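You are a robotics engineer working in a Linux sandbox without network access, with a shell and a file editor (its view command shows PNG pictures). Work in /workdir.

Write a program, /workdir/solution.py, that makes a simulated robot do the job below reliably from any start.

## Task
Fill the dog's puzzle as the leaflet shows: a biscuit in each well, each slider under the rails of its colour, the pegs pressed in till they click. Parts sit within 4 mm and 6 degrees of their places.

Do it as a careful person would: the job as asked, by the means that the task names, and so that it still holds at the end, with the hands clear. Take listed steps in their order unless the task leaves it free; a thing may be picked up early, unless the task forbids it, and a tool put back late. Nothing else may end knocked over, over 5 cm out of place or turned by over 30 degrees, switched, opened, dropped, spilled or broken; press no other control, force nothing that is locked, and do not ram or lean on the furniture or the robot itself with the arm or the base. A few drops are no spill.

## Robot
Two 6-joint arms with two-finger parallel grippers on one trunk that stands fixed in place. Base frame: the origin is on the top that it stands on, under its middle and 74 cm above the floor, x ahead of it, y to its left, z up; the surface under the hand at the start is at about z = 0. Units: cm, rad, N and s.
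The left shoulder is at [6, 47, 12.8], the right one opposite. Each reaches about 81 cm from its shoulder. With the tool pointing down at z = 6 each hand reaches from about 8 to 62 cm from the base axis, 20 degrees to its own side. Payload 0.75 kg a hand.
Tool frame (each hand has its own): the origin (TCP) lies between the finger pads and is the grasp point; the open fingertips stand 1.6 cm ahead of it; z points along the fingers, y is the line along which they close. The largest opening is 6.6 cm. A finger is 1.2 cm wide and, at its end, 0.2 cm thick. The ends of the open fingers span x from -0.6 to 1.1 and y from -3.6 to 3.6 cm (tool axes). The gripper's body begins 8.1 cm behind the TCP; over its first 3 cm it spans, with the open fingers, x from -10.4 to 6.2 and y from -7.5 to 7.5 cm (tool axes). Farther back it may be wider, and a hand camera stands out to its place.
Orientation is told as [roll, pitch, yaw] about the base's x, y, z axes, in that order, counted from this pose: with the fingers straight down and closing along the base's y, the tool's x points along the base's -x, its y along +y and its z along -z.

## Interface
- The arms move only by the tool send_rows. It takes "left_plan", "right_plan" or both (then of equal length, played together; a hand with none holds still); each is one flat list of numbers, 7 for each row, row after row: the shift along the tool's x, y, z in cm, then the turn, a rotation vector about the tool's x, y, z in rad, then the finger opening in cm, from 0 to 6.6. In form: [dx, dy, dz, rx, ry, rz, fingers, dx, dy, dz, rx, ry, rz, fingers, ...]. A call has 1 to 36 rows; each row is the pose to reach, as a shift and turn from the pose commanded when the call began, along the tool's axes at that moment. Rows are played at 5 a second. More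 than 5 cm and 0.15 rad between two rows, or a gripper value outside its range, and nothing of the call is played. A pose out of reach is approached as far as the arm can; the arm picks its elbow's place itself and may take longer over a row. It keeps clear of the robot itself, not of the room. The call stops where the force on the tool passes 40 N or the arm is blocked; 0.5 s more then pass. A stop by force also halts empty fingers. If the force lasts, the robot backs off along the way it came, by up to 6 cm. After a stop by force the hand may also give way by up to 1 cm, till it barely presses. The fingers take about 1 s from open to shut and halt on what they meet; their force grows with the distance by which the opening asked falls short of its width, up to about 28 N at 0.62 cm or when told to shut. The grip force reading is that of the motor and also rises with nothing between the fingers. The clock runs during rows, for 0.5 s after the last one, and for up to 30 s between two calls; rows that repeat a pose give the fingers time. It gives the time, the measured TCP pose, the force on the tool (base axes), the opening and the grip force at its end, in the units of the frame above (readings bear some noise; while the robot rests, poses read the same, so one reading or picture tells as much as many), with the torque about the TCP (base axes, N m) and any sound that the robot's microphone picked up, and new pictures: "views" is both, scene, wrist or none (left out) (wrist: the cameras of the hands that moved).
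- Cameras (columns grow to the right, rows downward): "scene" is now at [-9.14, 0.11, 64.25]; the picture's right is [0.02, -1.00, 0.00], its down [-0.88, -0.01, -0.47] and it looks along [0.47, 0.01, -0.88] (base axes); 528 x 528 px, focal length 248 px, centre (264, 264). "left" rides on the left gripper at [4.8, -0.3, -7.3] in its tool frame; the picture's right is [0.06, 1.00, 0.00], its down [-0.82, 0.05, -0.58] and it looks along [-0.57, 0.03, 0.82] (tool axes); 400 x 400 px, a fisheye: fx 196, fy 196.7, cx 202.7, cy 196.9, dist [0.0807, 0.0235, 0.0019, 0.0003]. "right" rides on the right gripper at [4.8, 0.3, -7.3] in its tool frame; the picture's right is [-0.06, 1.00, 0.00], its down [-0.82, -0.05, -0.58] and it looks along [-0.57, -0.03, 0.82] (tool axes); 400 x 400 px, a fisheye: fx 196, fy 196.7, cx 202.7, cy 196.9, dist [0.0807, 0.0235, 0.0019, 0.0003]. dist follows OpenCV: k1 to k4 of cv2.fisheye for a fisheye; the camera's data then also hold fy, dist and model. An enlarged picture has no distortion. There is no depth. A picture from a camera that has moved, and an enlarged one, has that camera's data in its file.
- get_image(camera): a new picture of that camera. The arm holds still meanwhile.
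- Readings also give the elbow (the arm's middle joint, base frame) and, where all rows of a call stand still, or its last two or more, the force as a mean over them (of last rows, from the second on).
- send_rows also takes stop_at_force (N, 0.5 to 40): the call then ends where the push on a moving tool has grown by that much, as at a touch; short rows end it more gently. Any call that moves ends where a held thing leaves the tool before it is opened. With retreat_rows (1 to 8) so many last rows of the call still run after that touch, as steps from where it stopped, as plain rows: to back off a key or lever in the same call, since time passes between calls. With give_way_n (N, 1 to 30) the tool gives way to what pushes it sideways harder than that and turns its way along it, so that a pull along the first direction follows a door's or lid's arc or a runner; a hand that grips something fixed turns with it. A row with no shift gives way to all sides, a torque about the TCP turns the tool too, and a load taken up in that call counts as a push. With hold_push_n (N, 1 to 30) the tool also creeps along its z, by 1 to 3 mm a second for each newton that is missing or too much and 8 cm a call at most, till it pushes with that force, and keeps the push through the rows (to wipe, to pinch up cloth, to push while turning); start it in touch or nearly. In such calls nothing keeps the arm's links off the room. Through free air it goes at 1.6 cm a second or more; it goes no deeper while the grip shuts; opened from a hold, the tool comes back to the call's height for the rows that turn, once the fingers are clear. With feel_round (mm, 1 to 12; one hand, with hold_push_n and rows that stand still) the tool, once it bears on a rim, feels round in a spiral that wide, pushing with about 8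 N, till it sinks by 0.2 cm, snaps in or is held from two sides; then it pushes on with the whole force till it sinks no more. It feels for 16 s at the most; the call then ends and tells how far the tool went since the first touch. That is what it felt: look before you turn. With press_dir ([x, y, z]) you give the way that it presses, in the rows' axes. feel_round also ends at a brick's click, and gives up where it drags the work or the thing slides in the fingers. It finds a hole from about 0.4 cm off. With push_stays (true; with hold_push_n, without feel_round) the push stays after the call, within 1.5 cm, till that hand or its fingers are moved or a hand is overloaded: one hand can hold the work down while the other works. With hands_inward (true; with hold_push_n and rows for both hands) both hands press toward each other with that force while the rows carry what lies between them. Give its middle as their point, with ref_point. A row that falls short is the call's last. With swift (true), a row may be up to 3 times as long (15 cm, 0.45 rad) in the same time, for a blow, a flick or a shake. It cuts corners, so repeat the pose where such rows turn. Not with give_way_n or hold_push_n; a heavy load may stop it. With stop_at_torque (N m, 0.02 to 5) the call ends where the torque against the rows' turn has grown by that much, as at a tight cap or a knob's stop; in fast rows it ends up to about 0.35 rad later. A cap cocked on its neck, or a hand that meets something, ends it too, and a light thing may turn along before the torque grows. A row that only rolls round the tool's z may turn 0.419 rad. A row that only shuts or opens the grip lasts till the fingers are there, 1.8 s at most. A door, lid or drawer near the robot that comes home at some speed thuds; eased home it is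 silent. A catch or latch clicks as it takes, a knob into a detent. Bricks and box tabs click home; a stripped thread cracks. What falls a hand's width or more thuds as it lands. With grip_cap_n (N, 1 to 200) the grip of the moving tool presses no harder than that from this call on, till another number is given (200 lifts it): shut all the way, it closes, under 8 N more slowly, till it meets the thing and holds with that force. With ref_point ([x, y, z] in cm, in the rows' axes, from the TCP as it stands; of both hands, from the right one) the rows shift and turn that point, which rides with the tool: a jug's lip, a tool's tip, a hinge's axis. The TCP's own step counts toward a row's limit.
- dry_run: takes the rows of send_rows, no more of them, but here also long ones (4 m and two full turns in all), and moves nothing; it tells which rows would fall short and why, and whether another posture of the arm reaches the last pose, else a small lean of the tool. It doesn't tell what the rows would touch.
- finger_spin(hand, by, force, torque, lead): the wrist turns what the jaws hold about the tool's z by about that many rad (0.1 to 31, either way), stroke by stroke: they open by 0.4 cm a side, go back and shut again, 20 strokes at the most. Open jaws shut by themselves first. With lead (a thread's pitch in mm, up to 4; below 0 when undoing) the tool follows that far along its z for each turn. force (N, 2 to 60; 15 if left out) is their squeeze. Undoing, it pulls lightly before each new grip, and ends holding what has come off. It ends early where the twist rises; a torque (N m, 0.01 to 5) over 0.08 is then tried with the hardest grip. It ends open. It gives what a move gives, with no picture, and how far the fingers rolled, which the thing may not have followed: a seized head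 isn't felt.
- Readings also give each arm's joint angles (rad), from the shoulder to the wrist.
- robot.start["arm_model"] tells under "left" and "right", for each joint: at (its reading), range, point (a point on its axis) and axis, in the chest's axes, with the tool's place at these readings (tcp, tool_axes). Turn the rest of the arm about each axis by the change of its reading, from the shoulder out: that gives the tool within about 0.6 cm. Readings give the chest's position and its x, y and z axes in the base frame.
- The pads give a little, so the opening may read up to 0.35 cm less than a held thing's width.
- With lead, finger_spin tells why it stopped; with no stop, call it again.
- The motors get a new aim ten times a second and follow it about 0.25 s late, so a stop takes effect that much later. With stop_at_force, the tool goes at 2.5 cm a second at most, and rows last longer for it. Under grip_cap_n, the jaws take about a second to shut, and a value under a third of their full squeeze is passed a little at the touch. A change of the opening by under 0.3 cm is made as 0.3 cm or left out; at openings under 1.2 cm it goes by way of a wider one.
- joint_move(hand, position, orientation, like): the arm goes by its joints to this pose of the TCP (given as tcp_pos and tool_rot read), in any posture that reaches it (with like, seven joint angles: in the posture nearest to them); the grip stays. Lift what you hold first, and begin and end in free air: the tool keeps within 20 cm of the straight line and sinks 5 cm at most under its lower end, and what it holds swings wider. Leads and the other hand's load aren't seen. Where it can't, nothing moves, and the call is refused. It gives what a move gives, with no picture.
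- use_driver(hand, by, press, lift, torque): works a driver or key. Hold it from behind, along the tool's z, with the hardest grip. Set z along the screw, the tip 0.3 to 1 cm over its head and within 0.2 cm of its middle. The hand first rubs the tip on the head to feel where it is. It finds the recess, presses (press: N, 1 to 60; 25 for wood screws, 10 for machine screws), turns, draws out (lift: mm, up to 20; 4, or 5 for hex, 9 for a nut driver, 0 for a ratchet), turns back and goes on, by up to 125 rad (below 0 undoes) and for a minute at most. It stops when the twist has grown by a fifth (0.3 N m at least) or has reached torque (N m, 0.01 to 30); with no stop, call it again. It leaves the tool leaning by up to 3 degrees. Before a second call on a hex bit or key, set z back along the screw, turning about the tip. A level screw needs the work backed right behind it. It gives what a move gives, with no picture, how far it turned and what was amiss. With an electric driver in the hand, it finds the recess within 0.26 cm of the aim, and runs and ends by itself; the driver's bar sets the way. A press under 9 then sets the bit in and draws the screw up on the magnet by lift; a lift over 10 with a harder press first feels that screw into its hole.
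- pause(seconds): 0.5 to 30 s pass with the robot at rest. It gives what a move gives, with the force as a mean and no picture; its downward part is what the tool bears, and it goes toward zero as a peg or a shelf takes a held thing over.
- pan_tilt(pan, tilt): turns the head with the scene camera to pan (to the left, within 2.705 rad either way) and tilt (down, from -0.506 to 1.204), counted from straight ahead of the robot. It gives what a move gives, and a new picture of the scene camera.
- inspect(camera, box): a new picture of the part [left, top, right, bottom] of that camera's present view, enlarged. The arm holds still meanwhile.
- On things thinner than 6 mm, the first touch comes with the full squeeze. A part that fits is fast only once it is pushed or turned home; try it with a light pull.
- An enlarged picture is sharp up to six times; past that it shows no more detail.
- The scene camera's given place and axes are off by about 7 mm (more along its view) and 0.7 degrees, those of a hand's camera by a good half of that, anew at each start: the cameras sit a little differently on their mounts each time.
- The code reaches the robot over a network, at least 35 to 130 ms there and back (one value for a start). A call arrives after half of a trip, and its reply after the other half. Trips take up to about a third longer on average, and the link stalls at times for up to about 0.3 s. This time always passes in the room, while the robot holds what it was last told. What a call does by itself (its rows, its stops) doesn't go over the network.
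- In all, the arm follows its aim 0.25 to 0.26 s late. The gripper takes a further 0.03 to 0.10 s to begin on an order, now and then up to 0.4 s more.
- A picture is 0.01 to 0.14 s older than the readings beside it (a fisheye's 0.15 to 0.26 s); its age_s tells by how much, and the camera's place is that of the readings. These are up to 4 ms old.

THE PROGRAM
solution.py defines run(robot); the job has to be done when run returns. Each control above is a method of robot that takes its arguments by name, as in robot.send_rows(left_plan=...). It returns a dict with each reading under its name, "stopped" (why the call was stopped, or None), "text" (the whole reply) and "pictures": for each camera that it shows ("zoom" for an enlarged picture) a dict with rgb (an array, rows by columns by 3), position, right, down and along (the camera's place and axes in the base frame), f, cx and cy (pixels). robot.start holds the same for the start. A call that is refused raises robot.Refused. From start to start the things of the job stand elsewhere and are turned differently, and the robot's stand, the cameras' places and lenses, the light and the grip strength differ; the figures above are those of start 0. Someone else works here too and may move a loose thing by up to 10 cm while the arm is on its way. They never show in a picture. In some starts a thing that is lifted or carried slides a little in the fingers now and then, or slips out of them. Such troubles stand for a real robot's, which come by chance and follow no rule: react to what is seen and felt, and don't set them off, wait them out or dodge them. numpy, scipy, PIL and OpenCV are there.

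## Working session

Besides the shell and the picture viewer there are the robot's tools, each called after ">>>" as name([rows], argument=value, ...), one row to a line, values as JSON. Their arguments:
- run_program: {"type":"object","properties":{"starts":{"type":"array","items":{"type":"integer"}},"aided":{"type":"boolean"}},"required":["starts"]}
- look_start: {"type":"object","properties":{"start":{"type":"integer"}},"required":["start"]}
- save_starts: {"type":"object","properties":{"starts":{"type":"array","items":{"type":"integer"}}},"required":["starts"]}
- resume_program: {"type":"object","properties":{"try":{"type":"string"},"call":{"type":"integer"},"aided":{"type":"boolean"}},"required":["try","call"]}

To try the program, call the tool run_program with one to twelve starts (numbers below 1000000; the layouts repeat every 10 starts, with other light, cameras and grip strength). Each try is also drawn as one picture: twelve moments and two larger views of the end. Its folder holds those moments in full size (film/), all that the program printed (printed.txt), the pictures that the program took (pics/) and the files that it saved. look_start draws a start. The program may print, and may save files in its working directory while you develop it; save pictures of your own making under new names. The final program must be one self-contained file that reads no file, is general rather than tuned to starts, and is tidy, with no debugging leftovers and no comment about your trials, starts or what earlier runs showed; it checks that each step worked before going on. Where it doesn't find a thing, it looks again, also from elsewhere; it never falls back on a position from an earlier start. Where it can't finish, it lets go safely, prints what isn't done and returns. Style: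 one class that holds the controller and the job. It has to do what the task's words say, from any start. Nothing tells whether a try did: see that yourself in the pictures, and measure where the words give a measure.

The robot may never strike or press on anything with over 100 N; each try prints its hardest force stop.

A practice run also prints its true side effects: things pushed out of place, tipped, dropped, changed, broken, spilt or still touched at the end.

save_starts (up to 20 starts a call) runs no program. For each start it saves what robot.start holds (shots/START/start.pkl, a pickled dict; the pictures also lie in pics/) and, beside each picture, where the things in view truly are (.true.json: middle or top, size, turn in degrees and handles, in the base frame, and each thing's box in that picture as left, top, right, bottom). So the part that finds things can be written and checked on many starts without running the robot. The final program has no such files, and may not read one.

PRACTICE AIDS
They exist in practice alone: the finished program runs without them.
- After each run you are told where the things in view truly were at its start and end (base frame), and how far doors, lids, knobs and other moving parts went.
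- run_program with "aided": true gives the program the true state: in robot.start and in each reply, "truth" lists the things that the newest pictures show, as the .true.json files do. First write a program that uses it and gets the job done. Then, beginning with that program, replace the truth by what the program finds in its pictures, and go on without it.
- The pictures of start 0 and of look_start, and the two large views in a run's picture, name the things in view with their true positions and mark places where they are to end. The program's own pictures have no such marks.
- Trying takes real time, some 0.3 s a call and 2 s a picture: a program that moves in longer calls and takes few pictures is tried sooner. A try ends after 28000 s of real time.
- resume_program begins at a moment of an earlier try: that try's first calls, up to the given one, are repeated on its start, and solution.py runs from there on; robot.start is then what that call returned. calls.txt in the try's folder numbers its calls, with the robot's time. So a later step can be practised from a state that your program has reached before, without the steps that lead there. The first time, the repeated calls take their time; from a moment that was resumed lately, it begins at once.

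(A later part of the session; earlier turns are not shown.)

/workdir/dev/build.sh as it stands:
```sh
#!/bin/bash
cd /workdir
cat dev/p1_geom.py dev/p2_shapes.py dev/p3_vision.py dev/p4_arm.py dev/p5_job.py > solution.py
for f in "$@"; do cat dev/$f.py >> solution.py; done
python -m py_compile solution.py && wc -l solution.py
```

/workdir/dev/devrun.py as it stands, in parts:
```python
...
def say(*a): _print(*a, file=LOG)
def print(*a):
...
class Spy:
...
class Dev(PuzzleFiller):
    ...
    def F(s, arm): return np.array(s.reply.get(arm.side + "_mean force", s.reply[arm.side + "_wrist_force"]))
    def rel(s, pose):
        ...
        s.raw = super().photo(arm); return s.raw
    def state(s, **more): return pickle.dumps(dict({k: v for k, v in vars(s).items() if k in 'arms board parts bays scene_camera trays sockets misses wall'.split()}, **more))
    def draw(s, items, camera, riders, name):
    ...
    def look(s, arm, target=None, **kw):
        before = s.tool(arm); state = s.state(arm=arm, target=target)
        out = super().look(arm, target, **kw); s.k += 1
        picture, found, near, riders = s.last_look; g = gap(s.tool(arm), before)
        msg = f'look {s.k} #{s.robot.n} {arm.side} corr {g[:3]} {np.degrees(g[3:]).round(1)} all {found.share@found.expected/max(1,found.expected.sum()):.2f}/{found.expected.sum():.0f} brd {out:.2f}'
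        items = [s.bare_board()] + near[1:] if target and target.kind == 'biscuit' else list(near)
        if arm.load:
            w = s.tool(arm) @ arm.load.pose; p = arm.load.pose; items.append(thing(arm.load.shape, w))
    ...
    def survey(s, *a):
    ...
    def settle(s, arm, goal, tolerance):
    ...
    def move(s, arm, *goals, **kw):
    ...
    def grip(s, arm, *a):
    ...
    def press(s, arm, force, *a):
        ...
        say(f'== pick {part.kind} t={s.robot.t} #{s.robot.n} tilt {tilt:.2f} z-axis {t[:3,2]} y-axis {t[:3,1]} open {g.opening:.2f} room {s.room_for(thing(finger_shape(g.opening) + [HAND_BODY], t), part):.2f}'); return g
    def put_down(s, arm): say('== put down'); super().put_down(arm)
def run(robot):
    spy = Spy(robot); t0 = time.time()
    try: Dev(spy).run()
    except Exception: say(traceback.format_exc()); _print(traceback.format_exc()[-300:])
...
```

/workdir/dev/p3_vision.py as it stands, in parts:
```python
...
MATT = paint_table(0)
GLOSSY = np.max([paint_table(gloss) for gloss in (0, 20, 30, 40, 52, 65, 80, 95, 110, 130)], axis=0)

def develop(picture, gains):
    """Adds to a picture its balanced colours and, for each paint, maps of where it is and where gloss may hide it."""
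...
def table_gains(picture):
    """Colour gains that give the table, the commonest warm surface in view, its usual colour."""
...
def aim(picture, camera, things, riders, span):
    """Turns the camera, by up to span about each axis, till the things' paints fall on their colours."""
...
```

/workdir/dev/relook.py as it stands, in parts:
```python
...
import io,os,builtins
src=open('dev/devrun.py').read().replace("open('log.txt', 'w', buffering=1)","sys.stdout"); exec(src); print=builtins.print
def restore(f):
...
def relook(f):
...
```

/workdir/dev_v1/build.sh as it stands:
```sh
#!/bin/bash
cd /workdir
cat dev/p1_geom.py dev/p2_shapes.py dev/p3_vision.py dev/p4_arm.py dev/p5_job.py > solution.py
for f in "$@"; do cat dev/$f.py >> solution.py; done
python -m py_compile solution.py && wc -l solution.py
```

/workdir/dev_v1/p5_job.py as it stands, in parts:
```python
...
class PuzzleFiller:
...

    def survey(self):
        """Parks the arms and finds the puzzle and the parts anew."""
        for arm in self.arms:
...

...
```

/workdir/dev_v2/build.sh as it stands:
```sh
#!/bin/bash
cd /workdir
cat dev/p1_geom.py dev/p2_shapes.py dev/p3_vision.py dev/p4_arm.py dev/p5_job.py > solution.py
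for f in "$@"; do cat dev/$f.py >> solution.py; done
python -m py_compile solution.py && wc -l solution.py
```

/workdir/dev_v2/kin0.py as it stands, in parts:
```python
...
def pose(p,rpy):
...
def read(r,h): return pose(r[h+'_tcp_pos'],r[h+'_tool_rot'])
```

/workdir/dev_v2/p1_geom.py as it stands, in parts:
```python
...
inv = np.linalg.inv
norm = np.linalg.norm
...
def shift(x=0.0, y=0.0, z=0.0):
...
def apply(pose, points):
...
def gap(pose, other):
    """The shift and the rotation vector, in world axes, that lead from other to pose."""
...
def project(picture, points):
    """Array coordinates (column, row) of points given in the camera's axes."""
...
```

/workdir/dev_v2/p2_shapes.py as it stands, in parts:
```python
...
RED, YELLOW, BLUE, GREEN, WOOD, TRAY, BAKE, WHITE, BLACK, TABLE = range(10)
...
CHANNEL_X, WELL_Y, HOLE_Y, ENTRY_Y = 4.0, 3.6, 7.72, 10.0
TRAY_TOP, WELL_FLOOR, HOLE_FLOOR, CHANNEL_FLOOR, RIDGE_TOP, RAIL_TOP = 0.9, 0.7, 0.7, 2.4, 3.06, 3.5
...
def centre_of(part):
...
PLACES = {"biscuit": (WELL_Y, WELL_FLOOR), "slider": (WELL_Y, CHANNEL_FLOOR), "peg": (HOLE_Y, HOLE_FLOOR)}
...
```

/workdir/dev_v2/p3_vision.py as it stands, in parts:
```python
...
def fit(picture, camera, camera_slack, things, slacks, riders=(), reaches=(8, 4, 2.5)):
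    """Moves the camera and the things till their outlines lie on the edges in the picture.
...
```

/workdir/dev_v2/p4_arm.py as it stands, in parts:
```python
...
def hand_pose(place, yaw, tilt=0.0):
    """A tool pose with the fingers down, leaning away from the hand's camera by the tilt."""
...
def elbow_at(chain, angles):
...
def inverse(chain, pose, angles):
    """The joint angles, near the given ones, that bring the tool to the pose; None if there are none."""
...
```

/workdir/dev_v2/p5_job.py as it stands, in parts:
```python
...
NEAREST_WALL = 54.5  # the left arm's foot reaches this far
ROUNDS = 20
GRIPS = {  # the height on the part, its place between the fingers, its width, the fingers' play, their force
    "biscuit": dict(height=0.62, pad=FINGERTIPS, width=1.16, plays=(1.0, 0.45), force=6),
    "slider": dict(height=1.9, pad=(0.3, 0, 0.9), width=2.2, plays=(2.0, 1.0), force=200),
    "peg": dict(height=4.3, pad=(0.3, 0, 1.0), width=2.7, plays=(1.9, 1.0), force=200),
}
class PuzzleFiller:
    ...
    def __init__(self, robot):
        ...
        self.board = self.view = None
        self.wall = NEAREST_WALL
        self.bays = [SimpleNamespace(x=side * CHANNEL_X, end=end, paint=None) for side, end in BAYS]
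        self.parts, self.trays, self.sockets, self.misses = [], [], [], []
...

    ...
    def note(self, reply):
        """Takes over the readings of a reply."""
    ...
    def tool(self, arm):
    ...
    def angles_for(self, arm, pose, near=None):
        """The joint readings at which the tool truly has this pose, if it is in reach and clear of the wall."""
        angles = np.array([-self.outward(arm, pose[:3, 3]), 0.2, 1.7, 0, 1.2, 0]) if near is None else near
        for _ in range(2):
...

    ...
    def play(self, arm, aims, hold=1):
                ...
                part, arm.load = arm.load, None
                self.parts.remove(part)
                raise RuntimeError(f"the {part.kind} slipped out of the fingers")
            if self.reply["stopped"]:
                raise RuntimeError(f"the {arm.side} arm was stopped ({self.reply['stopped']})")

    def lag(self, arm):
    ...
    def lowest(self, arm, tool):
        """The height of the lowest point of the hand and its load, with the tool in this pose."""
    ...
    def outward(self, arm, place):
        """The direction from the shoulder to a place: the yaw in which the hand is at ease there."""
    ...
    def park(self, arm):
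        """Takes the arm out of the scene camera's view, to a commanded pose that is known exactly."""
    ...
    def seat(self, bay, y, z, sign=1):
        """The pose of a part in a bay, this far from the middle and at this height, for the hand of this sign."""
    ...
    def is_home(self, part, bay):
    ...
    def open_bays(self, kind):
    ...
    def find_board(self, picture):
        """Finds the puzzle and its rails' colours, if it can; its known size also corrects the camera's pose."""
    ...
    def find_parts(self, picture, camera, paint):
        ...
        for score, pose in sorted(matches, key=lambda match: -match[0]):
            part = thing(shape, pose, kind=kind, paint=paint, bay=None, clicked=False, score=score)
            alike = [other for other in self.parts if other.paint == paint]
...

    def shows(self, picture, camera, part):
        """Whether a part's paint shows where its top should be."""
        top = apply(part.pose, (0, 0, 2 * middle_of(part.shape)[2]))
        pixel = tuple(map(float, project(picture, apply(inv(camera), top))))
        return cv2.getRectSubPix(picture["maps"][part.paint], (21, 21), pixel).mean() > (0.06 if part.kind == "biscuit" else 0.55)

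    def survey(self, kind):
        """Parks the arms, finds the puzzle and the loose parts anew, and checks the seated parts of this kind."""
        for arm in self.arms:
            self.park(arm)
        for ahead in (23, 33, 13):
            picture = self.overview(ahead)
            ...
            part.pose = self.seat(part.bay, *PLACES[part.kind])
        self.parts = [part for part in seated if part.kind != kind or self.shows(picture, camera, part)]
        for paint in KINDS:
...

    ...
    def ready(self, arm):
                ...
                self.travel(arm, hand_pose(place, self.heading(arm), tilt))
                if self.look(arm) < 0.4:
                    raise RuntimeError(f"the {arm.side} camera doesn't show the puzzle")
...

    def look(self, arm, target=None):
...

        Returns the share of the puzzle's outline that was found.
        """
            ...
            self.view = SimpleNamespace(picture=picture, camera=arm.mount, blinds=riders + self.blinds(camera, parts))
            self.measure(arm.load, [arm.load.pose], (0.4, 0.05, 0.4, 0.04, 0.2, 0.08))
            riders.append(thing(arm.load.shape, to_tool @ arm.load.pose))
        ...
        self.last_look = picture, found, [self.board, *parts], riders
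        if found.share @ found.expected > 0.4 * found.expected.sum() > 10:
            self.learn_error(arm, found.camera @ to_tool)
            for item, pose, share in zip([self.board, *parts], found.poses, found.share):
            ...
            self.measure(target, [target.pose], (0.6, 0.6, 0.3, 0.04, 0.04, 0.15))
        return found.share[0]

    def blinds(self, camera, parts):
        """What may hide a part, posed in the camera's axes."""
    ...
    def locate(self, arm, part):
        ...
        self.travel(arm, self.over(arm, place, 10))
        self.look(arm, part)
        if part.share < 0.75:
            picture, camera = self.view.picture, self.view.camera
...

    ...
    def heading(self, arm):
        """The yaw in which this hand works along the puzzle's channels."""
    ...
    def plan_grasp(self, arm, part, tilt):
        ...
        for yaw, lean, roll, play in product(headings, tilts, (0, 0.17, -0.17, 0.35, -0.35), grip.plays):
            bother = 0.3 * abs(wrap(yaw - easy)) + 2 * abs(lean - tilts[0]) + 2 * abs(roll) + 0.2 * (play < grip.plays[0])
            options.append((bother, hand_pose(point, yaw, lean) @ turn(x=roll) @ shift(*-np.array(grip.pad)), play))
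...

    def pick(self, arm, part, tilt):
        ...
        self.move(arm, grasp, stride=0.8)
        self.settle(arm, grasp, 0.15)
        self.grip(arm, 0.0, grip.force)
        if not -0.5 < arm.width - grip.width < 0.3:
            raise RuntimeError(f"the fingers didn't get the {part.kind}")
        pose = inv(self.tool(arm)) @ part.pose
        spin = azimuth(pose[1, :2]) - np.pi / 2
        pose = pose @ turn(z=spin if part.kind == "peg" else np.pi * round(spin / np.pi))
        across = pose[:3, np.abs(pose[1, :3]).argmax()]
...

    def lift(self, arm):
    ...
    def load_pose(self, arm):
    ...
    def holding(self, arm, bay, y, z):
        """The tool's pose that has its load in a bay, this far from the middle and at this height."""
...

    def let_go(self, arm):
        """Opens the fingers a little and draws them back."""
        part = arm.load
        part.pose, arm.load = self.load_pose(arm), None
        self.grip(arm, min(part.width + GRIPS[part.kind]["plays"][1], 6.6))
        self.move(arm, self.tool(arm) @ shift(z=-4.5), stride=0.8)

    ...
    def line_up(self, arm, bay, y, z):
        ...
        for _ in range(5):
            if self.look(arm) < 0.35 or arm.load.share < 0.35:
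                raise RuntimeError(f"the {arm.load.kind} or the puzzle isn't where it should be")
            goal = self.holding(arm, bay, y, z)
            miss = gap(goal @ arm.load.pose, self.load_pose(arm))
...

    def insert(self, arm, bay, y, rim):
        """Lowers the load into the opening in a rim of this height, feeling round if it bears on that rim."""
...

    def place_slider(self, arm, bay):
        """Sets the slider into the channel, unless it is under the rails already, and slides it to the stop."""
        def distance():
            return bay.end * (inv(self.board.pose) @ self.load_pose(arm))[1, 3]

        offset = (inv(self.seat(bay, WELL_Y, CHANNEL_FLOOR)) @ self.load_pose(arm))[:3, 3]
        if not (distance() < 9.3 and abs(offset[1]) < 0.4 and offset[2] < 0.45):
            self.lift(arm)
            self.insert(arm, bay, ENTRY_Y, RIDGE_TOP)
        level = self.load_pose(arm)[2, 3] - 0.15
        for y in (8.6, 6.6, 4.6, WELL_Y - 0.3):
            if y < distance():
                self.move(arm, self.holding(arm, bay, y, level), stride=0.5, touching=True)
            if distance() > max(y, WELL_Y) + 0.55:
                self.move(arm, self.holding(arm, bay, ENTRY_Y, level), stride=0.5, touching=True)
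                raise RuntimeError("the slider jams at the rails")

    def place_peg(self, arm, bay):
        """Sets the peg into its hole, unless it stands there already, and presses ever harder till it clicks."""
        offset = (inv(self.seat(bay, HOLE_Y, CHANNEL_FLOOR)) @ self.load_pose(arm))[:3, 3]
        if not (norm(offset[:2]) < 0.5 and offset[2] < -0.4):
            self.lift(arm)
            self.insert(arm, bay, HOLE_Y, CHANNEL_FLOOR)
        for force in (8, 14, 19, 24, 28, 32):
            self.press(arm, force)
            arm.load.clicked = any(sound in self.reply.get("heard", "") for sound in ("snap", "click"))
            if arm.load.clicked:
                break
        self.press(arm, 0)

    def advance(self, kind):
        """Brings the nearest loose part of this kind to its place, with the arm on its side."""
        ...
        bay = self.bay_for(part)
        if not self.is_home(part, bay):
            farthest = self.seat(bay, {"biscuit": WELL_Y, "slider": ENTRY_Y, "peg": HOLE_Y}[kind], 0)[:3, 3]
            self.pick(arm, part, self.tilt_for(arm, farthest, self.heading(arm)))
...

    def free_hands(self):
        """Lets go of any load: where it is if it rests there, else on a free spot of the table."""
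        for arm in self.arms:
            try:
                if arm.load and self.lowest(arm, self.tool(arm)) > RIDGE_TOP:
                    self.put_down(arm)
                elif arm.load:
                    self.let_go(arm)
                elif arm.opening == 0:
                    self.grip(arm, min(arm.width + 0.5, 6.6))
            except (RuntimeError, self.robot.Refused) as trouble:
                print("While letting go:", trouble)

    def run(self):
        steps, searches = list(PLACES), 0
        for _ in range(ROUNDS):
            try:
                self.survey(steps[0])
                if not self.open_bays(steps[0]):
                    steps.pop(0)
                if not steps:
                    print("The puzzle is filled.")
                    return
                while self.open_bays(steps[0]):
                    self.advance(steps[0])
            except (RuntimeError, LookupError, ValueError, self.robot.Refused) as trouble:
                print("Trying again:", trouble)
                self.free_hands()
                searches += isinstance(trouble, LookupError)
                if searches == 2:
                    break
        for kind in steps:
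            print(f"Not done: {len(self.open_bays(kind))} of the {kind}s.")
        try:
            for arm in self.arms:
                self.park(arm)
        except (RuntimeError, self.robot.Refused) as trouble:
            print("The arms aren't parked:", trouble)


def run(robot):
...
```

View /tmp/m.jpg

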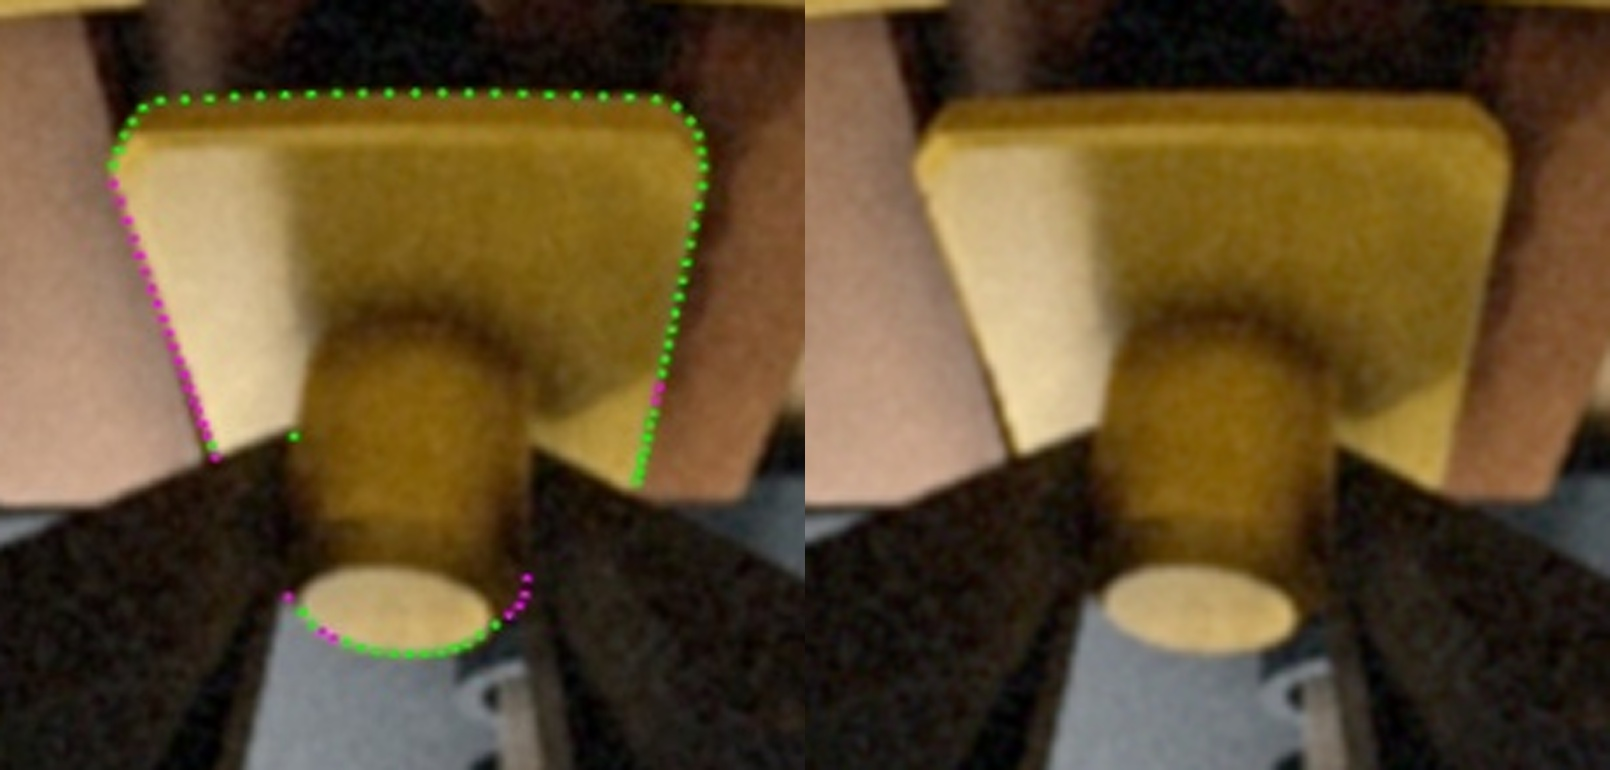

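```bash
cd /workdir; python - <<'E'
p='dev/p3_vision.py'; s=open(p).read()
s=s.replace("for gloss in (0, 20, 30, 40, 52, 65, 80, 95, 110, 130)]","for gloss in np.linspace(0, 14, 20) ** 2]")
open(p,'w').write(s)
p='dev/p5_job.py'; s=open(p).read()
s=s.replace("np.array([-self.outward(arm, pose[:3, 3]), 0.2","np.array([-arm.sign * self.outward(arm, pose[:3, 3]), 0.2")
open(p,'w').write(s)
E
cat > /tmp/f2.py <<'E'
exec(open('dev/relook.py').read().split("if __name__")[0])
s,st,d=restore('runs/014_start9/look039.pkl'); arm=s.arms[0]; part=st['target']; s.wall=99
for bay in s.bays[2:]:
  for z in (5,10):
    p=s.seat(bay,ENTRY_Y,0)[:3,3]; row=[]
    for t in np.arange(0.1,.7,.1):
        try: row.append(s.angles_for(arm,hand_pose((*p[:2],z),s.heading(arm),t))[2])
        except RuntimeError: row.append(np.nan)
    print(p[:2],z,np.array(row))
for place in ((20,26.5),(20,31.5),(15,31.5)):
  for h in (-np.pi/2,np.pi/2-.01):
    for z in (4,10):
      row=[]
      for t in (.1,.2,.3,.4,.5,.6):
        a=np.array([-s.outward(arm,np.array(place)),.2,1.7,0,1.2,0]); a=inverse(arm.chain,hand_pose((*place,z),h,t),a)
        row.append(f'{elbow_at(arm.chain,a)[1]:.1f}/{a[4]:.2f}/{a[5]:.2f}')
      print(place,round(h,1),z,*row)
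E
python /tmp/f2.py; for k in 5 6 7 10 11 12 60 61 62 63 64 65 66 70 71; do python dev/relook.py 014_start9 $k | grep load | cut -d'|' -f2- ; done; sed -i 's/(0.4, 0.05, 0.4, 0.04, 0.2, 0.08)/(0.4, 0.15, 0.4, 0.15, 0.2, 0.15)/' dev/p5_job.py; echo; python dev/relook.py 014_start9 5 6 7 10 11 12 60 61 62 63 64 65 66 70 71 41 44| grep load | cut -d'|' -f2-
```

```text
[ 26.62 -15.93] 5 [ nan  nan  nan 0.5  0.77 0.94]
[ 26.62 -15.93] 10 [ nan  nan  nan  nan 0.63 0.85]
[ 18.65 -15.28] 5 [ nan  nan 0.68 0.9  1.06 1.19]
[ 18.65 -15.28] 10 [ nan  nan 0.49 0.78 0.97 1.12]
(20, 26.5) -1.6 4 46.7/0.78/-0.71 47.6/0.71/-0.85 48.4/0.64/-1.03 48.8/0.59/-1.25 48.8/0.58/-1.52 48.5/0.59/-1.81
(20, 26.5) -1.6 10 49.9/1.03/-0.68 50.9/0.96/-0.78 51.7/0.90/-0.91 52.1/0.85/-1.06 52.2/0.81/-1.24 51.9/0.80/-1.44
(20, 26.5) 1.6 4 44.0/0.96/2.61 42.4/1.04/2.68 40.8/1.13/2.73 39.0/1.22/2.77 37.3/1.31/2.80 35.5/1.39/2.83
(20, 26.5) 1.6 10 47.3/1.19/2.60 45.7/1.27/2.65 44.0/1.35/2.70 42.3/1.43/2.73 40.5/1.51/2.76 38.7/1.58/2.78
(20, 31.5) -1.6 4 49.4/0.80/-0.87 50.0/0.75/-1.04 50.1/0.71/-1.24 49.9/0.70/-1.48 49.3/0.72/-1.72 48.5/0.76/-1.97
(20, 31.5) -1.6 10 52.4/1.07/-0.84 52.8/1.02/-0.97 52.8/0.99/-1.12 52.4/0.97/-1.28 51.5/0.97/-1.46 50.3/0.99/-1.65
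(20, 31.5) 1.6 4 47.3/0.94/2.50 45.9/1.02/2.59 44.2/1.09/2.66 42.5/1.17/2.72 40.7/1.25/2.76 38.8/1.32/2.80
(20, 31.5) 1.6 10 50.6/1.19/2.48 49.2/1.26/2.56 47.7/1.33/2.61 46.0/1.40/2.66 44.3/1.47/2.70 42.5/1.53/2.74
(15, 31.5) -1.6 4 53.0/0.82/-0.64 54.1/0.76/-0.78 54.6/0.71/-0.97 54.5/0.69/-1.21 53.7/0.70/-1.48 52.1/0.74/-1.76
(15, 31.5) -1.6 10 56.6/1.10/-0.61 57.5/1.05/-0.72 57.9/1.01/-0.86 57.6/0.98/-1.03 56.5/0.98/-1.22 54.6/1.01/-1.43
(15, 31.5) 1.6 4 49.9/0.96/2.69 48.0/1.03/2.76 46.0/1.11/2.81 43.9/1.18/2.85 41.8/1.26/2.88 39.7/1.33/2.91
(15, 31.5) 1.6 10 53.7/1.23/2.67 51.9/1.29/2.73 50.0/1.36/2.78 48.0/1.42/2.81 45.9/1.49/2.84 43.9/1.55/2.87
 load 0.85 w=1.1 hand [ 0.34 -0.01  2.06] -1.7 at [4.04 3.61 6.8 ] yaw -0.4 lean [ 0.5 -0.3] | est-true [ 0.09  0.02 -0.16] z [6.8, 8.3] tyaw -1 tilt 2
 load 0.95 w=1.1 hand [ 0.33 -0.01  2.08] -1.5 at [4.04 3.73 3.95] yaw -0.0 lean [-0.3 -0.3] | est-true [-0.01  0.03 -0.11] z [4.0, 5.4] tyaw 0 tilt 1
 load 0.84 w=1.13 hand [ 0.23 -0.    2.11] -1.0 at [-4.19  3.71  6.41] yaw 0.3 lean [-0.1 -0. ] | est-true [-0.02 -0.01 -0.15] z [6.5, 7.9] tyaw 0 tilt 2
 load 0.97 w=1.13 hand [ 0.23 -0.01  2.09] -1.5 at [-3.93  3.59  3.68] yaw 0.2 lean [-0.  0.] | est-true [ 0.03 -0.04 -0.18] z [3.8, 5.2] tyaw 0 tilt 2
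 load 0.80 w=2.55 hand [0.65 0.01 4.99] 5.0 at [3.84 7.34 6.75] yaw -0.1 lean [0.8 1.5] | est-true [-0.03  0.01  0.06] z [6.7, 12.0] tyaw 50 tilt 3
 load 0.78 w=2.55 hand [0.65 0.01 5.  ] 5.0 at [4.06 7.79 2.88] yaw -0.3 lean [-0.1 -0.3] | est-true [-0.05 -0.02 -0.01] z [2.8, 8.1] tyaw 50 tilt 1
 load 0.80 w=2.55 hand [0.68 0.01 4.99] 5.3 at [4.04 7.66 7.34] yaw 0.1 lean [0.1 0.3] | est-true [-0.05 -0.02  0.05] z [7.3, 12.6] tyaw 51 tilt 1
 load 0.81 w=2.52 hand [0.66 0.01 5.  ] 5.0 at [4.01 7.8  3.1 ] yaw -0.3 lean [-0.2 -0.5] | est-true [-0.1  -0.02  0.11] z [3.0, 8.3] tyaw 50 tilt 1
 load 0.82 w=2.52 hand [0.71 0.   4.98] 5.8 at [4.04 7.68 7.23] yaw 0.2 lean [-0.1  0.7] | est-true [-0.06 -0.09 -0.06] z [7.3, 12.6] tyaw 51 tilt 2
 load 0.78 w=2.52 hand [0.7 0.  5. ] 5.7 at [3.99 7.78 3.18] yaw -0.3 lean [-0.2 -0.4] | est-true [-0.12 -0.04  0.09] z [3.1, 8.4] tyaw 51 tilt 1
 load 0.86 w=2.52 hand [ 0.36 -0.03  5.38] -0.1 at [-3.96  7.75  2.94] yaw -0.1 lean [-0.3  0.1] | est-true [-0.07 -0.05 -0.05] z [3.0, 8.2] tyaw 57 tilt 1

 load 0.83 w=1.1 hand [ 0.34 -0.02  2.06] -1.6 at [4.05 3.61 6.8 ] yaw -0.6 lean [ 0.3 -0.3] | est-true [ 0.09  0.02 -0.16] z [6.8, 8.3] tyaw -1 tilt 2
 load 0.95 w=1.1 hand [ 0.33 -0.01  2.08] -1.5 at [4.05 3.73 3.96] yaw -0.0 lean [-0.5 -0.3] | est-true [-0.01  0.03 -0.1 ] z [4.0, 5.4] tyaw 0 tilt 1
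 load 0.82 w=1.13 hand [ 0.23 -0.01  2.11] -1.1 at [-4.18  3.71  6.4 ] yaw 0.2 lean [-0.3 -0.1] | est-true [-0.01 -0.01 -0.16] z [6.5, 7.9] tyaw 0 tilt 2
 load 0.97 w=1.13 hand [ 0.23 -0.01  2.09] -1.3 at [-3.93  3.59  3.68] yaw 0.2 lean [-0.2  0.2] | est-true [ 0.04 -0.04 -0.18] z [3.8, 5.2] tyaw 0 tilt 2
 load 0.81 w=2.55 hand [0.66 0.01 5.  ] 5.1 at [3.83 7.33 6.75] yaw -0.7 lean [0.9 1.6] | est-true [-0.03  0.01  0.06] z [6.7, 12.0] tyaw 50 tilt 3
 load 0.78 w=2.55 hand [0.65 0.02 5.  ] 4.9 at [4.06 7.79 2.89] yaw -0.6 lean [-0.  -0.3] | est-true [-0.05 -0.02 -0.  ] z [2.8, 8.1] tyaw 50 tilt 1
 load 0.80 w=2.55 hand [0.67 0.01 5.  ] 5.4 at [4.04 7.67 7.33] yaw -0.3 lean [0.1 0.5] | est-true [-0.05 -0.01  0.04] z [7.3, 12.6] tyaw 51 tilt 1
 load 0.83 w=2.52 hand [0.66 0.01 5.01] 5.2 at [4.01 7.8  3.09] yaw -0.8 lean [-0.1 -0.3] | est-true [-0.1  -0.01  0.1 ] z [3.0, 8.3] tyaw 50 tilt 1
 load 0.81 w=2.52 hand [ 0.71 -0.    4.99] 5.9 at [4.05 7.68 7.22] yaw -0.1 lean [-0.2  0.8] | est-true [-0.06 -0.08 -0.07] z [7.3, 12.6] tyaw 51 tilt 2
 load 0.80 w=2.52 hand [0.7 0.  5. ] 5.8 at [3.99 7.78 3.17] yaw -0.8 lean [-0.3 -0.3] | est-true [-0.12 -0.04  0.08] z [3.1, 8.4] tyaw 51 tilt 1
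 load 0.85 w=2.52 hand [ 0.36 -0.04  5.38] -0.1 at [-3.95  7.75  2.94] yaw -0.1 lean [-0.4  0.1] | est-true [-0.07 -0.05 -0.05] z [3.0, 8.2] tyaw 57 tilt 1
 load 0.76 w=2.09 hand [1.47 0.13 2.4 ] 30.4 at [ 3.77 -9.74  6.27] yaw 6.8 lean [-3.8  2.8] | est-true [ 0.08  0.   -0.04] z [6.0, 9.5] tyaw 6 tilt 4
 load 0.73 w=2.03 hand [1.46 0.09 2.37] 29.2 at [  4.18 -10.06   3.62] yaw 2.5 lean [-4.3 -1.3] | est-true [0.05 0.05 0.02] z [3.3, 6.8] tyaw 2 tilt 5
```

```bash
cd /workdir; L=runs/014_start9/log.txt; sed -n 226,262p $L | sed -E 's/ lag \[[^]]*\]//; s/corr.*brd/brd/' | cut -c1-210; sed -n 296,303p $L | sed -E 's/ lag \[[^]]*\]//; s/corr.*brd/brd/' | cut -c1-210
```

```text
  move #236 r T to [  5.74 -25.01   7.62] off [0.13 0.17 0.09] [ 0.3 -0.4 -0. ] F [ 1.  1. -4.] load [  5.86 -24.86   2.5 ] w 2.55
  move #237 r  to [ 4.    7.97 12.4 ] off [-0.15 -0.14 -0.68] [-0.7  0.4 -0.1] F [-1. -2. -1.] load [3.82 7.52 6.52] w 2.55
look 60 #238 right brd 0.86 | load 0.80 w=2.55 hand [0.65 0.01 4.99] 5.0 at [3.84 7.34 6.75] yaw -0.1 lean [0.8 1.5] | est-true [-0.03  0.01  0.06] z [6.7, 12.0] tyaw 50 tilt 3
  move #239 r  to [4.   7.94 8.03] off [ 0.07  0.16 -0.2 ] [ 0.3 -0.1  0. ] F [1. 1. 2.] load [4.07 7.9  2.8 ] w 2.55
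  settle 2 left [-0.06 -0.06  0.12] [-0.1  0.   0. ]
look 61 #242 right brd 0.86 | load 0.78 w=2.55 hand [0.65 0.01 5.  ] 5.0 at [4.06 7.79 2.89] yaw -0.3 lean [-0.1 -0.3] | est-true [-0.05 -0.02 -0.  ] z [2.8, 8.1] tyaw 50 tilt 1
  settle 1 left [ 0.05  0.02 -0.01] [-0.2 -0.  -0.1]
  move #244 r T to [4.   7.93 6.68] off [0.03 0.06 0.59] [ 0.3 -0.1  0.1] F [-2. -2. 13.] load [4.05 7.81 2.23] w 2.52
  move #245 r T to [4.   7.93 6.68] off [0.1  0.05 0.62] [ 0.6 -0.2 -0.2] F [4. 7. 4.] load [4.12 7.82 2.26] w 2.55
  move #246 r T to [4.11 7.98 8.9 ] off [-0.04 -0.08 -0.05] [-0.4  0.1  0.2] F [ 0.  0. -3.] load [4.07 7.7  3.81] w 2.55
  move #247 r  to [ 4.    7.93 12.24] off [ 0.04 -0.02  0.15] [ 0.  -0.1  0.1] F [ 0. -1. -2.] load [4.05 7.7  7.36] w 2.55
look 62 #248 right brd 0.83 | load 0.80 w=2.55 hand [0.68 0.01 4.99] 5.3 at [4.04 7.66 7.34] yaw 0.1 lean [0.1 0.3] | est-true [-0.05 -0.02  0.05] z [7.3, 12.6] tyaw 51 tilt 1
  move #249 r  to [4.01 7.93 8.03] off [0.   0.03 0.24] [ 0.  -0.  -0.1] F [1. 0. 2.] load [4.01 7.76 3.24] w 2.52
  settle 1 left [-0.01 -0.09 -0.06] [-0.   0.   0.1]
look 63 #251 right brd 0.87 | load 0.81 w=2.52 hand [0.66 0.01 5.  ] 5.0 at [4.01 7.8  3.1 ] yaw -0.3 lean [-0.2 -0.5] | est-true [-0.1  -0.02  0.11] z [3.0, 8.3] tyaw 50 tilt 1
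  settle 5 left [ 0.01 -0.03 -0.06] [-0.4  0.1 -0. ]
  move #257 r T to [4.   7.94 6.67] off [0.12 0.16 0.83] [ 0.8 -0.5  0.1] F [-1. -4. 10.] load [4.17 7.95 2.47] w 2.52
  move #258 r T to [4.   7.94 6.67] off [0.08 0.05 0.65] [ 0.7 -0.1 -0.2] F [ 1.  3. -1.] load [4.09 7.83 2.29] w 2.52
  move #259 r T to [4.08 7.99 8.93] off [-0.04 -0.08 -0.16] [-0.5  0.   0.1] F [-1.  0. -3.] load [4.05 7.71 3.73] w 2.52
  move #260 r  to [ 4.    7.94 12.24] off [0.03 0.02 0.14] [ 0.3 -0.2  0.1] F [-1. -2. -4.] load [4.04 7.77 7.35] w 2.52
look 64 #261 right brd 0.84 | load 0.82 w=2.52 hand [0.71 0.   4.98] 5.8 at [4.04 7.68 7.23] yaw 0.2 lean [-0.1  0.7] | est-true [-0.06 -0.09 -0.06] z [7.3, 12.6] tyaw 51 tilt 2
  move #262 r  to [4.01 7.93 8.03] off [-0.03  0.2   0.14] [ 0.7 -0.3 -0.1] F [0. 2. 2.] load [3.99 7.98 3.14] w 2.52
  settle 1 left [ 0.02  0.   -0.07] [-0.   0.   0.2]
look 65 #264 right brd 0.88 | load 0.78 w=2.52 hand [0.7 0.  5. ] 5.7 at [3.99 7.77 3.18] yaw -0.3 lean [-0.3 -0.4] | est-true [-0.12 -0.04  0.09] z [3.1, 8.4] tyaw 51 tilt 1
  move #265 r T to [4.01 7.92 6.68] off [0.03 0.01 0.6 ] [ 0.2 -0.   0.2] F [-1. -4. 11.] load [4.03 7.75 2.24] w 2.52
  move #266 r T to [4.01 7.92 6.68] off [-0.01 -0.01  0.34] [ 0.1 -0.3 -0.3] F [ 0. -2. -3.] load [4.01 7.72 1.98] w 2.52
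  press 8 -> [3.99 7.68 1.45] yaw -0.3 lean [-0.1  0.3] F [-1.5 -2.9  4.7] w 2.52
  press 14 -> [4.   7.68 1.23] yaw -0.3 lean [-0.   0.4] F [ 1.4  5.  13.9] w 2.52
  press 19 -> [4.02 7.66 1.15] yaw -0.3 lean [-0.   0.4] F [ 1.5  4.9 17.2] w 2.52
  #270 t=407.8 send_rows {'heard': 'snap'}
  press 24 -> [3.98 7.59 0.76] yaw -0.3 lean [0.1 0.7] F [ 2.3  5.9 17. ] w 2.52
  press 0 -> [4.01 7.58 0.76] yaw -0.3 lean [0.1 0.7] F [-2.2 -6.1  3.2] w 2.52
  grip [3.7] -> 3.74 0.0
  move #273 r  to [ 4.05  7.46 10.28] off [-0.14 -0.08 -0.32] [-0.3  0.   0.2] F [ 1.  1. -2.]
look 66 #274 right brd 0.83 | peg 0.96 at [3.99 7.6  0.75] yaw -0.8 lean [0.5 0.8] | est-true [-0.09 -0.07  0.06] z [0.7, 5.9] tyaw 51 tilt 1
  move #275 r  to [ 11.99 -25.12  10.01] off [ 0.16 -0.04  0.19] [-0.1  0.   0.1] F [4. 3. 1.]
look 67 #276 right brd 0.57 | peg 0.91 at [ 12.1  -25.13   0.85] yaw -89.4 lean [-0.9 -0.4] | est-true [ 0.05 -0.05 -0.04] z [0.9, 6.1] tyaw 0 tilt 0
  move #308 r  to [ 4.01 -7.41  8.29] off [-0.07 -0.06 -0.02] [-0.1 -0.1  0.1] F [ 0.  0. 11.] load [ 3.94 -7.8   2.98] w 2.55
look 75 #309 right brd 0.91 | load 0.79 w=2.55 hand [ 0.3  -0.03  5.38] 0.3 at [ 4.02 -7.8   2.91] yaw 0.0 lean [-0.2  0.7] | est-true [ 0.01  0.03 -0.08] z [3.0, 8.2] tyaw 65 tilt 1
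  settle 2 left [-0.01 -0.05 -0.11] [-0.4 -0.1 -0.4]
  move #312 r T to [ 4.02 -7.45  7.03] off [0.13 0.22 1.22] [ 1.1 -0.3 -0. ] F [-2. -2. 26.] load [ 4.15 -7.4   2.85] w 2.55
  move #313 r T to [ 4.02 -7.45  7.03] off [0.11 0.22 1.22] [ 1.7 -0.9 -0.1] F [2. 3. 9.] load [ 4.2  -7.34  2.86] w 2.55
  move #314 r T to [ 4.13 -7.23  9.85] off [-0.03 -0.08 -0.12] [-0.1  0.1  0. ] F [ 0.  2. -4.] load [ 4.16 -7.44  4.33] w 2.55
  move #315 r  to [ 4.02 -7.45 12.59] off [ 0.1   0.22 -0.21] [ 0.2 -0.  -0.1] F [-2. -4. -1.] load [ 4.1  -7.48  6.99] w 2.55
look 76 #316 right brd 0.83 | load 0.83 w=2.55 hand [0.44 0.   5.25] 1.7 at [ 4.05 -7.63  7.09] yaw -0.2 lean [0.6 1.2] | est-true [ 0.08  0.03 -0.  ] z [7.1, 12.4] tyaw 65 tilt 2
```

```bash
cd /workdir; python - <<'E'
p='dev/p5_job.py'; s=open(p).read()
def rep(a,b):
    global s
    assert s.count(a)==1,(s.count(a),a)
    s=s.replace(a,b)
def between(a,b,new):
    global s
    i=s.index(a); j=s.index(b,i); s=s[:i]+new+s[j:]
rep('''                self.parts.remove(part)
''','''                self.parts = [other for other in self.parts if other is not part]
''')
rep('''            if self.reply["stopped"]:
                raise''','''            if self.reply["stopped"]:
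                self.stops += 1
                raise''')
rep('''        self.wall = NEAREST_WALL
''','''        self.wall, self.stops = NEAREST_WALL, 0
''')
rep("bay=None, clicked=False, score=score)","bay=None, clicked=False, sure=False, score=score)")
between('''    def shows(self''','''    def survey(self''','''    def shows(self, picture, camera, part):
        """Whether a seated part shows in its place: by its outline or, a biscuit deep in its well, by its colour."""
        if part.kind == "biscuit":
            pixel = tuple(map(float, project(picture, apply(inv(camera), centre_of(part) + (0, 0, 0.6)))))
            part.sure = cv2.getRectSubPix(picture["maps"][BAKE], (21, 21), pixel).mean() > 0.06
            return part.sure
        blinds = self.blinds(camera, [other for other in self.parts if other.bay and other is not part])
        found = fit(picture, camera, [0] * 6, [part], [(0.3, 0.3, 0, 0, 0, 0.03)], blinds, (6, 3, 2.5))
        return found.share[0] > 0.4 and norm(gap(found.poses[0], part.pose)) < 0.35

''')
rep('''    def survey(self, kind):
        """Parks the arms, finds the puzzle and the loose parts anew, and checks the seated parts of this kind."""''','''    def survey(self):
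        """Parks the arms, finds the puzzle and the loose parts anew, and checks the seated parts."""''')
rep("if part.kind != kind or self.shows(","if part.sure or self.shows(")
rep('''        Returns the share of the puzzle's outline that was found.''','''        Returns whether the puzzle shows where it should.''')
rep('''        if found.share @ found.expected > 0.4 * found.expected.sum() > 10:
''','''        agreed = found.share @ found.expected > 0.45 * found.expected.sum() > 10
        if agreed:
''')
rep('''        return found.share[0]

    def blinds''','''        return agreed and found.share[0] > 0.45

    def check(self, arm, part):
        """Measures a part, held or not, against the puzzle."""
        if not self.look(arm, None if part is arm.load else part) or part.share < 0.4:
            raise RuntimeError(f"the {part.kind} or the puzzle isn't where it should be")

    def blinds''')
rep('''                if self.look(arm) < 0.4:''','''                if not self.look(arm):''')
rep('''            if self.look(arm) < 0.35 or arm.load.share < 0.35:
                raise RuntimeError(f"the {arm.load.kind} or the puzzle isn't where it should be")
''','''            self.check(arm, arm.load)
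''')
rep("2 * abs(lean - tilts[0]) + 2 * abs(roll)","2 * abs(lean - tilts[0]) + 7 * abs(roll)")
rep('''        self.settle(arm, grasp, 0.15)
        self.grip(arm, 0.0, grip.force)
''','''        self.settle(arm, grasp, 0.15)
        self.take(arm, part, grip)

    def take(self, arm, part, grip):
        """Shuts the fingers on a part between them, which squares and centres it."""
        self.grip(arm, 0.0, grip.force)
''')
rep('''    def let_go(self, arm):
        """Opens the fingers a little and draws them back."""
        part = arm.load
        part.pose, arm.load = self.load_pose(arm), None
        self.grip(arm, min(part.width + GRIPS[part.kind]["plays"][1], 6.6))
        self.move''','''    def release(self, arm):
        part = arm.load
        part.pose, arm.load = self.load_pose(arm), None
        self.grip(arm, min(part.width + GRIPS[part.kind]["plays"][1], 6.6))

    def let_go(self, arm):
        """Opens the fingers a little and draws them back."""
        self.release(arm)
        self.move''')
between('''    def place_slider(self''','''    def place_peg(self''','''    def place_slider(self, arm, bay):
        """Lays the slider into the channel, unless it lies there already, and slides it under the rails to the stop."""
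        def in_channel(pose):
            x, y, z = (inv(self.board.pose) @ pose)[:3, 3]
            return abs(x - bay.x) < 0.4 and z < CHANNEL_FLOOR + 0.4 and pose[2, 2] > 0.996 and y * bay.end > 0

        def distance():
            return bay.end * (inv(self.board.pose) @ self.load_pose(arm))[1, 3]

        part = arm.load
        if not in_channel(self.load_pose(arm)):
            self.lift(arm)
            self.insert(arm, bay, ENTRY_Y, RIDGE_TOP)
        self.press(arm, 0)
        self.release(arm)  # so that it comes to lie flat
        self.check(arm, part)
        if not in_channel(part.pose):
            raise RuntimeError("the slider doesn't lie in its channel")
        self.take(arm, part, SimpleNamespace(**{**GRIPS["slider"], "force": 10}))
        hold = inv(self.load_pose(arm)) @ self.tool(arm)
        for y in (8.7, 7.0, 5.2, WELL_Y - 0.3):
            if y < distance():
                along = self.board.pose[:3, 1] * bay.end * (y - distance())
                level = apply(self.board.pose, (0, 0, CHANNEL_FLOOR - 0.15))[2] - self.load_pose(arm)[2, 3]
                self.move(arm, self.holding(arm, bay, y, CHANNEL_FLOOR - 0.15), stride=0.5, touching=True)
                self.check(arm, part)
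                if distance() > max(y, WELL_Y) + 0.45:
                    raise RuntimeError("the slider jams")

''')
between('''        hold = inv(self.load_pose(arm)) @ self.tool(arm)
''','''        for y in (8.7''','')
between('''                along = self.board.pose''','''                self.move(arm, self.holding(arm, bay, y, CHANNEL''','')
rep('''        if not self.is_home(part, bay):
            farthest''','''        part.sure = self.is_home(part, bay)
        if not part.sure:
            farthest''')
rep('''            self.look(arm, part)
            if part.share < 0.4 or not self.is_home(part, bay):''','''            self.check(arm, part)
            if not self.is_home(part, bay):''')
between('''    def free_hands(self''','''

def run(robot)''','''    def free_hands(self):
        """Lets go of any load: where it is if it rests there, else on a free spot of the table."""
        for arm in self.arms:
            if arm.load and self.lowest(arm, self.tool(arm)) > RIDGE_TOP:
                self.put_down(arm)
            elif arm.load:
                self.let_go(arm)
            elif arm.opening == 0:
                self.grip(arm, min(arm.width + 0.5, 6.6))

    def work(self):
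        """Looks the table over, and does the first of the leaflet's steps that isn't done. Tells if there was one."""
        self.free_hands()
        self.survey()
        for kind in PLACES:
            if self.open_bays(kind):
                while self.open_bays(kind):
                    self.advance(kind)
                return True
        return False

    def run(self):
        troubles = (RuntimeError, LookupError, ValueError, cv2.error, self.robot.Refused)
        searches = 0
        for _ in range(ROUNDS):
            try:
                if not self.work():
                    print("The puzzle is filled.")
                    return
            except troubles as trouble:
                print("Trouble:", trouble)
                searches += isinstance(trouble, LookupError)
                if searches == 2 or self.stops == 4:
                    break
        for kind in PLACES:
            print(f"Not done: {len(self.open_bays(kind))} of the {kind}s.")
        try:
            self.free_hands()
            for arm in self.arms:
                self.park(arm)
        except troubles as trouble:
            print("The hands aren't clear:", trouble)
''')
open(p,'w').write(s)
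p='dev/devrun.py'; s=open(p).read()
rep("brd {out:.2f}'","brd {found.share[0]:.2f}'")
rep("sockets misses wall'","sockets misses wall stops'")
rep('''    def put_down(s''','''    def shows(s, picture, camera, part):
        ok = super().shows(picture, camera, part)
        if not ok: say('  NOT SHOWN', part.kind, s.rel(part.pose))
        return ok
    def put_down(s''')
open(p,'w').write(s)
E
cat > /tmp/f3.py <<'E'
exec(open('dev/relook.py').read().split("if __name__")[0])
for k in (24,51,57,81,108):
    s,st,d=restore(f'runs/014_start9/view{k:03d}.pkl'); pic=develop(d['raw'],table_gains(d['raw'])); s.find_board(pic); cam=s.scene_camera; out=[]
    for part in s.parts:
        if part.bay: part.pose=s.seat(part.bay,*PLACES[part.kind])
    for part in s.parts:
        if part.bay and part.kind!='biscuit':
            blinds = s.blinds(cam, [other for other in s.parts if other.bay and other is not part])
            f = fit(pic, cam, [0] * 6, [part], [(0.3, 0.3, 0, 0, 0, 0.03)], blinds, (6, 3, 2.5)); out.append(f'{part.kind[0]}{part.paint} {f.share[0]:.2f}/{f.expected[0]:.0f} {gap(f.poses[0],part.pose)[:2]}')
        elif part.bay and k==24:
            out.append(round(float(cv2.getRectSubPix(pic["maps"][BAKE], (21, 21), tuple(map(float, project(pic, apply(inv(cam), centre_of(part) + (0, 0, 0.6)))))).mean()),2))
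    print(k,*out,sep=' | ')
E
python /tmp/f3.py
```

```text
24 | 0.27 | 0.2 | 0.19 | 0.27
51 | s0 0.90/17 [ 0.05 -0.01] | s1 0.13/9 [ 0.11 -0.11] | s2 0.92/18 [-0.   -0.03]
57 | s0 0.90/17 [ 0.05 -0.02] | s1 0.10/9 [ 0.07 -0.06] | s2 0.93/18 [ 0.   -0.03] | s3 0.82/10 [-0.02 -0.01]
81 | s0 0.85/13 [ 0.06 -0.04] | s1 0.17/9 [0.14 0.03] | s2 0.87/14 [-0.01 -0.03] | s3 0.89/10 [-0.04 -0.02] | p7 0.95/18 [-0.04  0.  ] | p7 0.92/18 [-0.01 -0.03]
108 | s0 0.85/13 [ 0.06 -0.03] | s1 0.13/10 [-0.1   0.15] | s2 0.87/14 [ 0.02 -0.03] | s3 0.77/10 [-0.04 -0.02] | p7 0.95/18 [-0.04 -0.  ] | p7 0.92/18 [-0.01 -0.03]
```

```bash
cd /workdir; sed -n '240,244p' runs/014_start9/calls.txt | cut -c1-150; cat > dev/xres.py <<'E'


def revive(robot, path, start):
    spy = Spy(robot); s = Dev.__new__(Dev); st = pickle.loads(pickle.load(open(path, 'rb'))['state'])
    vars(s).update(dict(stops=0, view=None), **st); s.robot = spy; s.k = 500
    s.scene = pickle.load(open(f'/workdir/shots/{start}/start.pkl', 'rb'))['pictures']['scene']
    for p in s.parts: p.sure = getattr(p, 'sure', bool(p.bay))
    s.note(robot.start)
    return s
E
cat > dev/x3.py <<'E'
def run(robot):
    s = revive(robot, '/workdir/runs/014_start9/look061.pkl', 9); arm = s.arms[1]; bay = s.bays[0]
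    s.look(arm)
    goal = shift(0.2, 0.1) @ s.holding(arm, bay, HOLE_Y, CHANNEL_FLOOR + 0.25)
    s.settle(arm, goal, 0.06); s.look(arm)
    down = arm.aim[:3, :3].T @ [0, 0, -1]
    say('aim-read before', gap(arm.aim, arm.read))
    before = arm.read
    r = s.robot.send_rows(right_plan=[0, 0, 0, 0, 0, 0, 0] * 3, hold_push_n=8, feel_round=4, press_dir=down.tolist())
    say(r['text']); s.note(r); say('moved', gap(arm.read, before)); s.look(arm)
    before = arm.read
    r = s.robot.send_rows(right_plan=[0, 0, 0, 0, 0, 0, 0] * 3); s.note(r); say('moved', gap(arm.read, before), s.F(arm)); s.look(arm)
E
dev/build.sh devrun xres x3
```

```text
240 366.4 s send_rows
241 367.3 s send_rows
242 367.4 s get_image
243 368.5 s send_rows
244 370.2 s send_rows
1466 solution.py
```

>>> resume_program(try="014_start9", call=242, aided=true)

```text
start 9: the program ran to its end; ended at 380 s after 8 calls; force stops 0; side effects: dp peg0 is still touched; picture: runs/015_start9/film.png
truly, at the start (base frame, cm): dog puzzle board middle [22.7, -5.4, 1.7], turned -94.0 degrees; bone biscuit middle [19.9, -24.9, 1.6], turned 5.0 degrees; red slider middle [20.0, 16.9, 2.4], turned -90.0 degrees; bone biscuit middle [19.9, -29.8, 1.6], turned -5.0 degrees; yellow slider middle [20.0, 26.5, 2.4], turned -90.0 degrees; bone biscuit middle [19.9, -34.7, 1.6], turned 5.0 degrees; blue slider middle [29.0, 16.9, 2.4], turned -90.0 degrees; bone biscuit middle [19.9, -39.6, 1.6], turned -5.0 degrees; green slider middle [29.0, 26.5, 2.4], turned -90.0 degrees; locking peg middle [27.7, -28.2, 3.5], turned -90.0 degrees; locking peg middle [27.7, -36.2, 3.5], turned -90.0 degrees; locking peg middle [34.2, -28.2, 3.5], turned -90.0 degrees; locking peg middle [34.2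, -36.2, 3.5], turned -90.0 degrees; leaflet middle [53.4, -42.6, 13.3], turned -93.0 degrees; slider board middle [24.5, 21.7, 0.5], turned -90.0 degrees; biscuit board middle [26.7, -32.2, 1.1], turned -90.0 degrees
truly, at the end (base frame, cm): dog puzzle board middle [22.2, -3.1, 1.7], turned -90.0 degrees; red slider middle [26.3, 0.5, 3.9], turned -90.0 degrees; yellow slider middle [26.2, -9.1, 3.9], turned -91.0 degrees; bone biscuit middle [26.2, -6.8, 1.4], turned 90.0 degrees; blue slider middle [18.3, 0.5, 3.9], turned -90.0 degrees; green slider middle [18.2, -6.7, 3.9], turned -90.0 degrees; locking peg middle [26.3, 4.5, 4.0], turned -37.0 degrees; locking peg middle [27.7, -36.2, 3.5], turned -90.0 degrees; locking peg middle [34.2, -28.2, 3.5], turned -90.0 degrees; slider board middle [24.5, 21.7, 0.5], turned -90.0 degrees; biscuit board middle [26.7, -32.2, 1.1], turned -90.0 degrees
```

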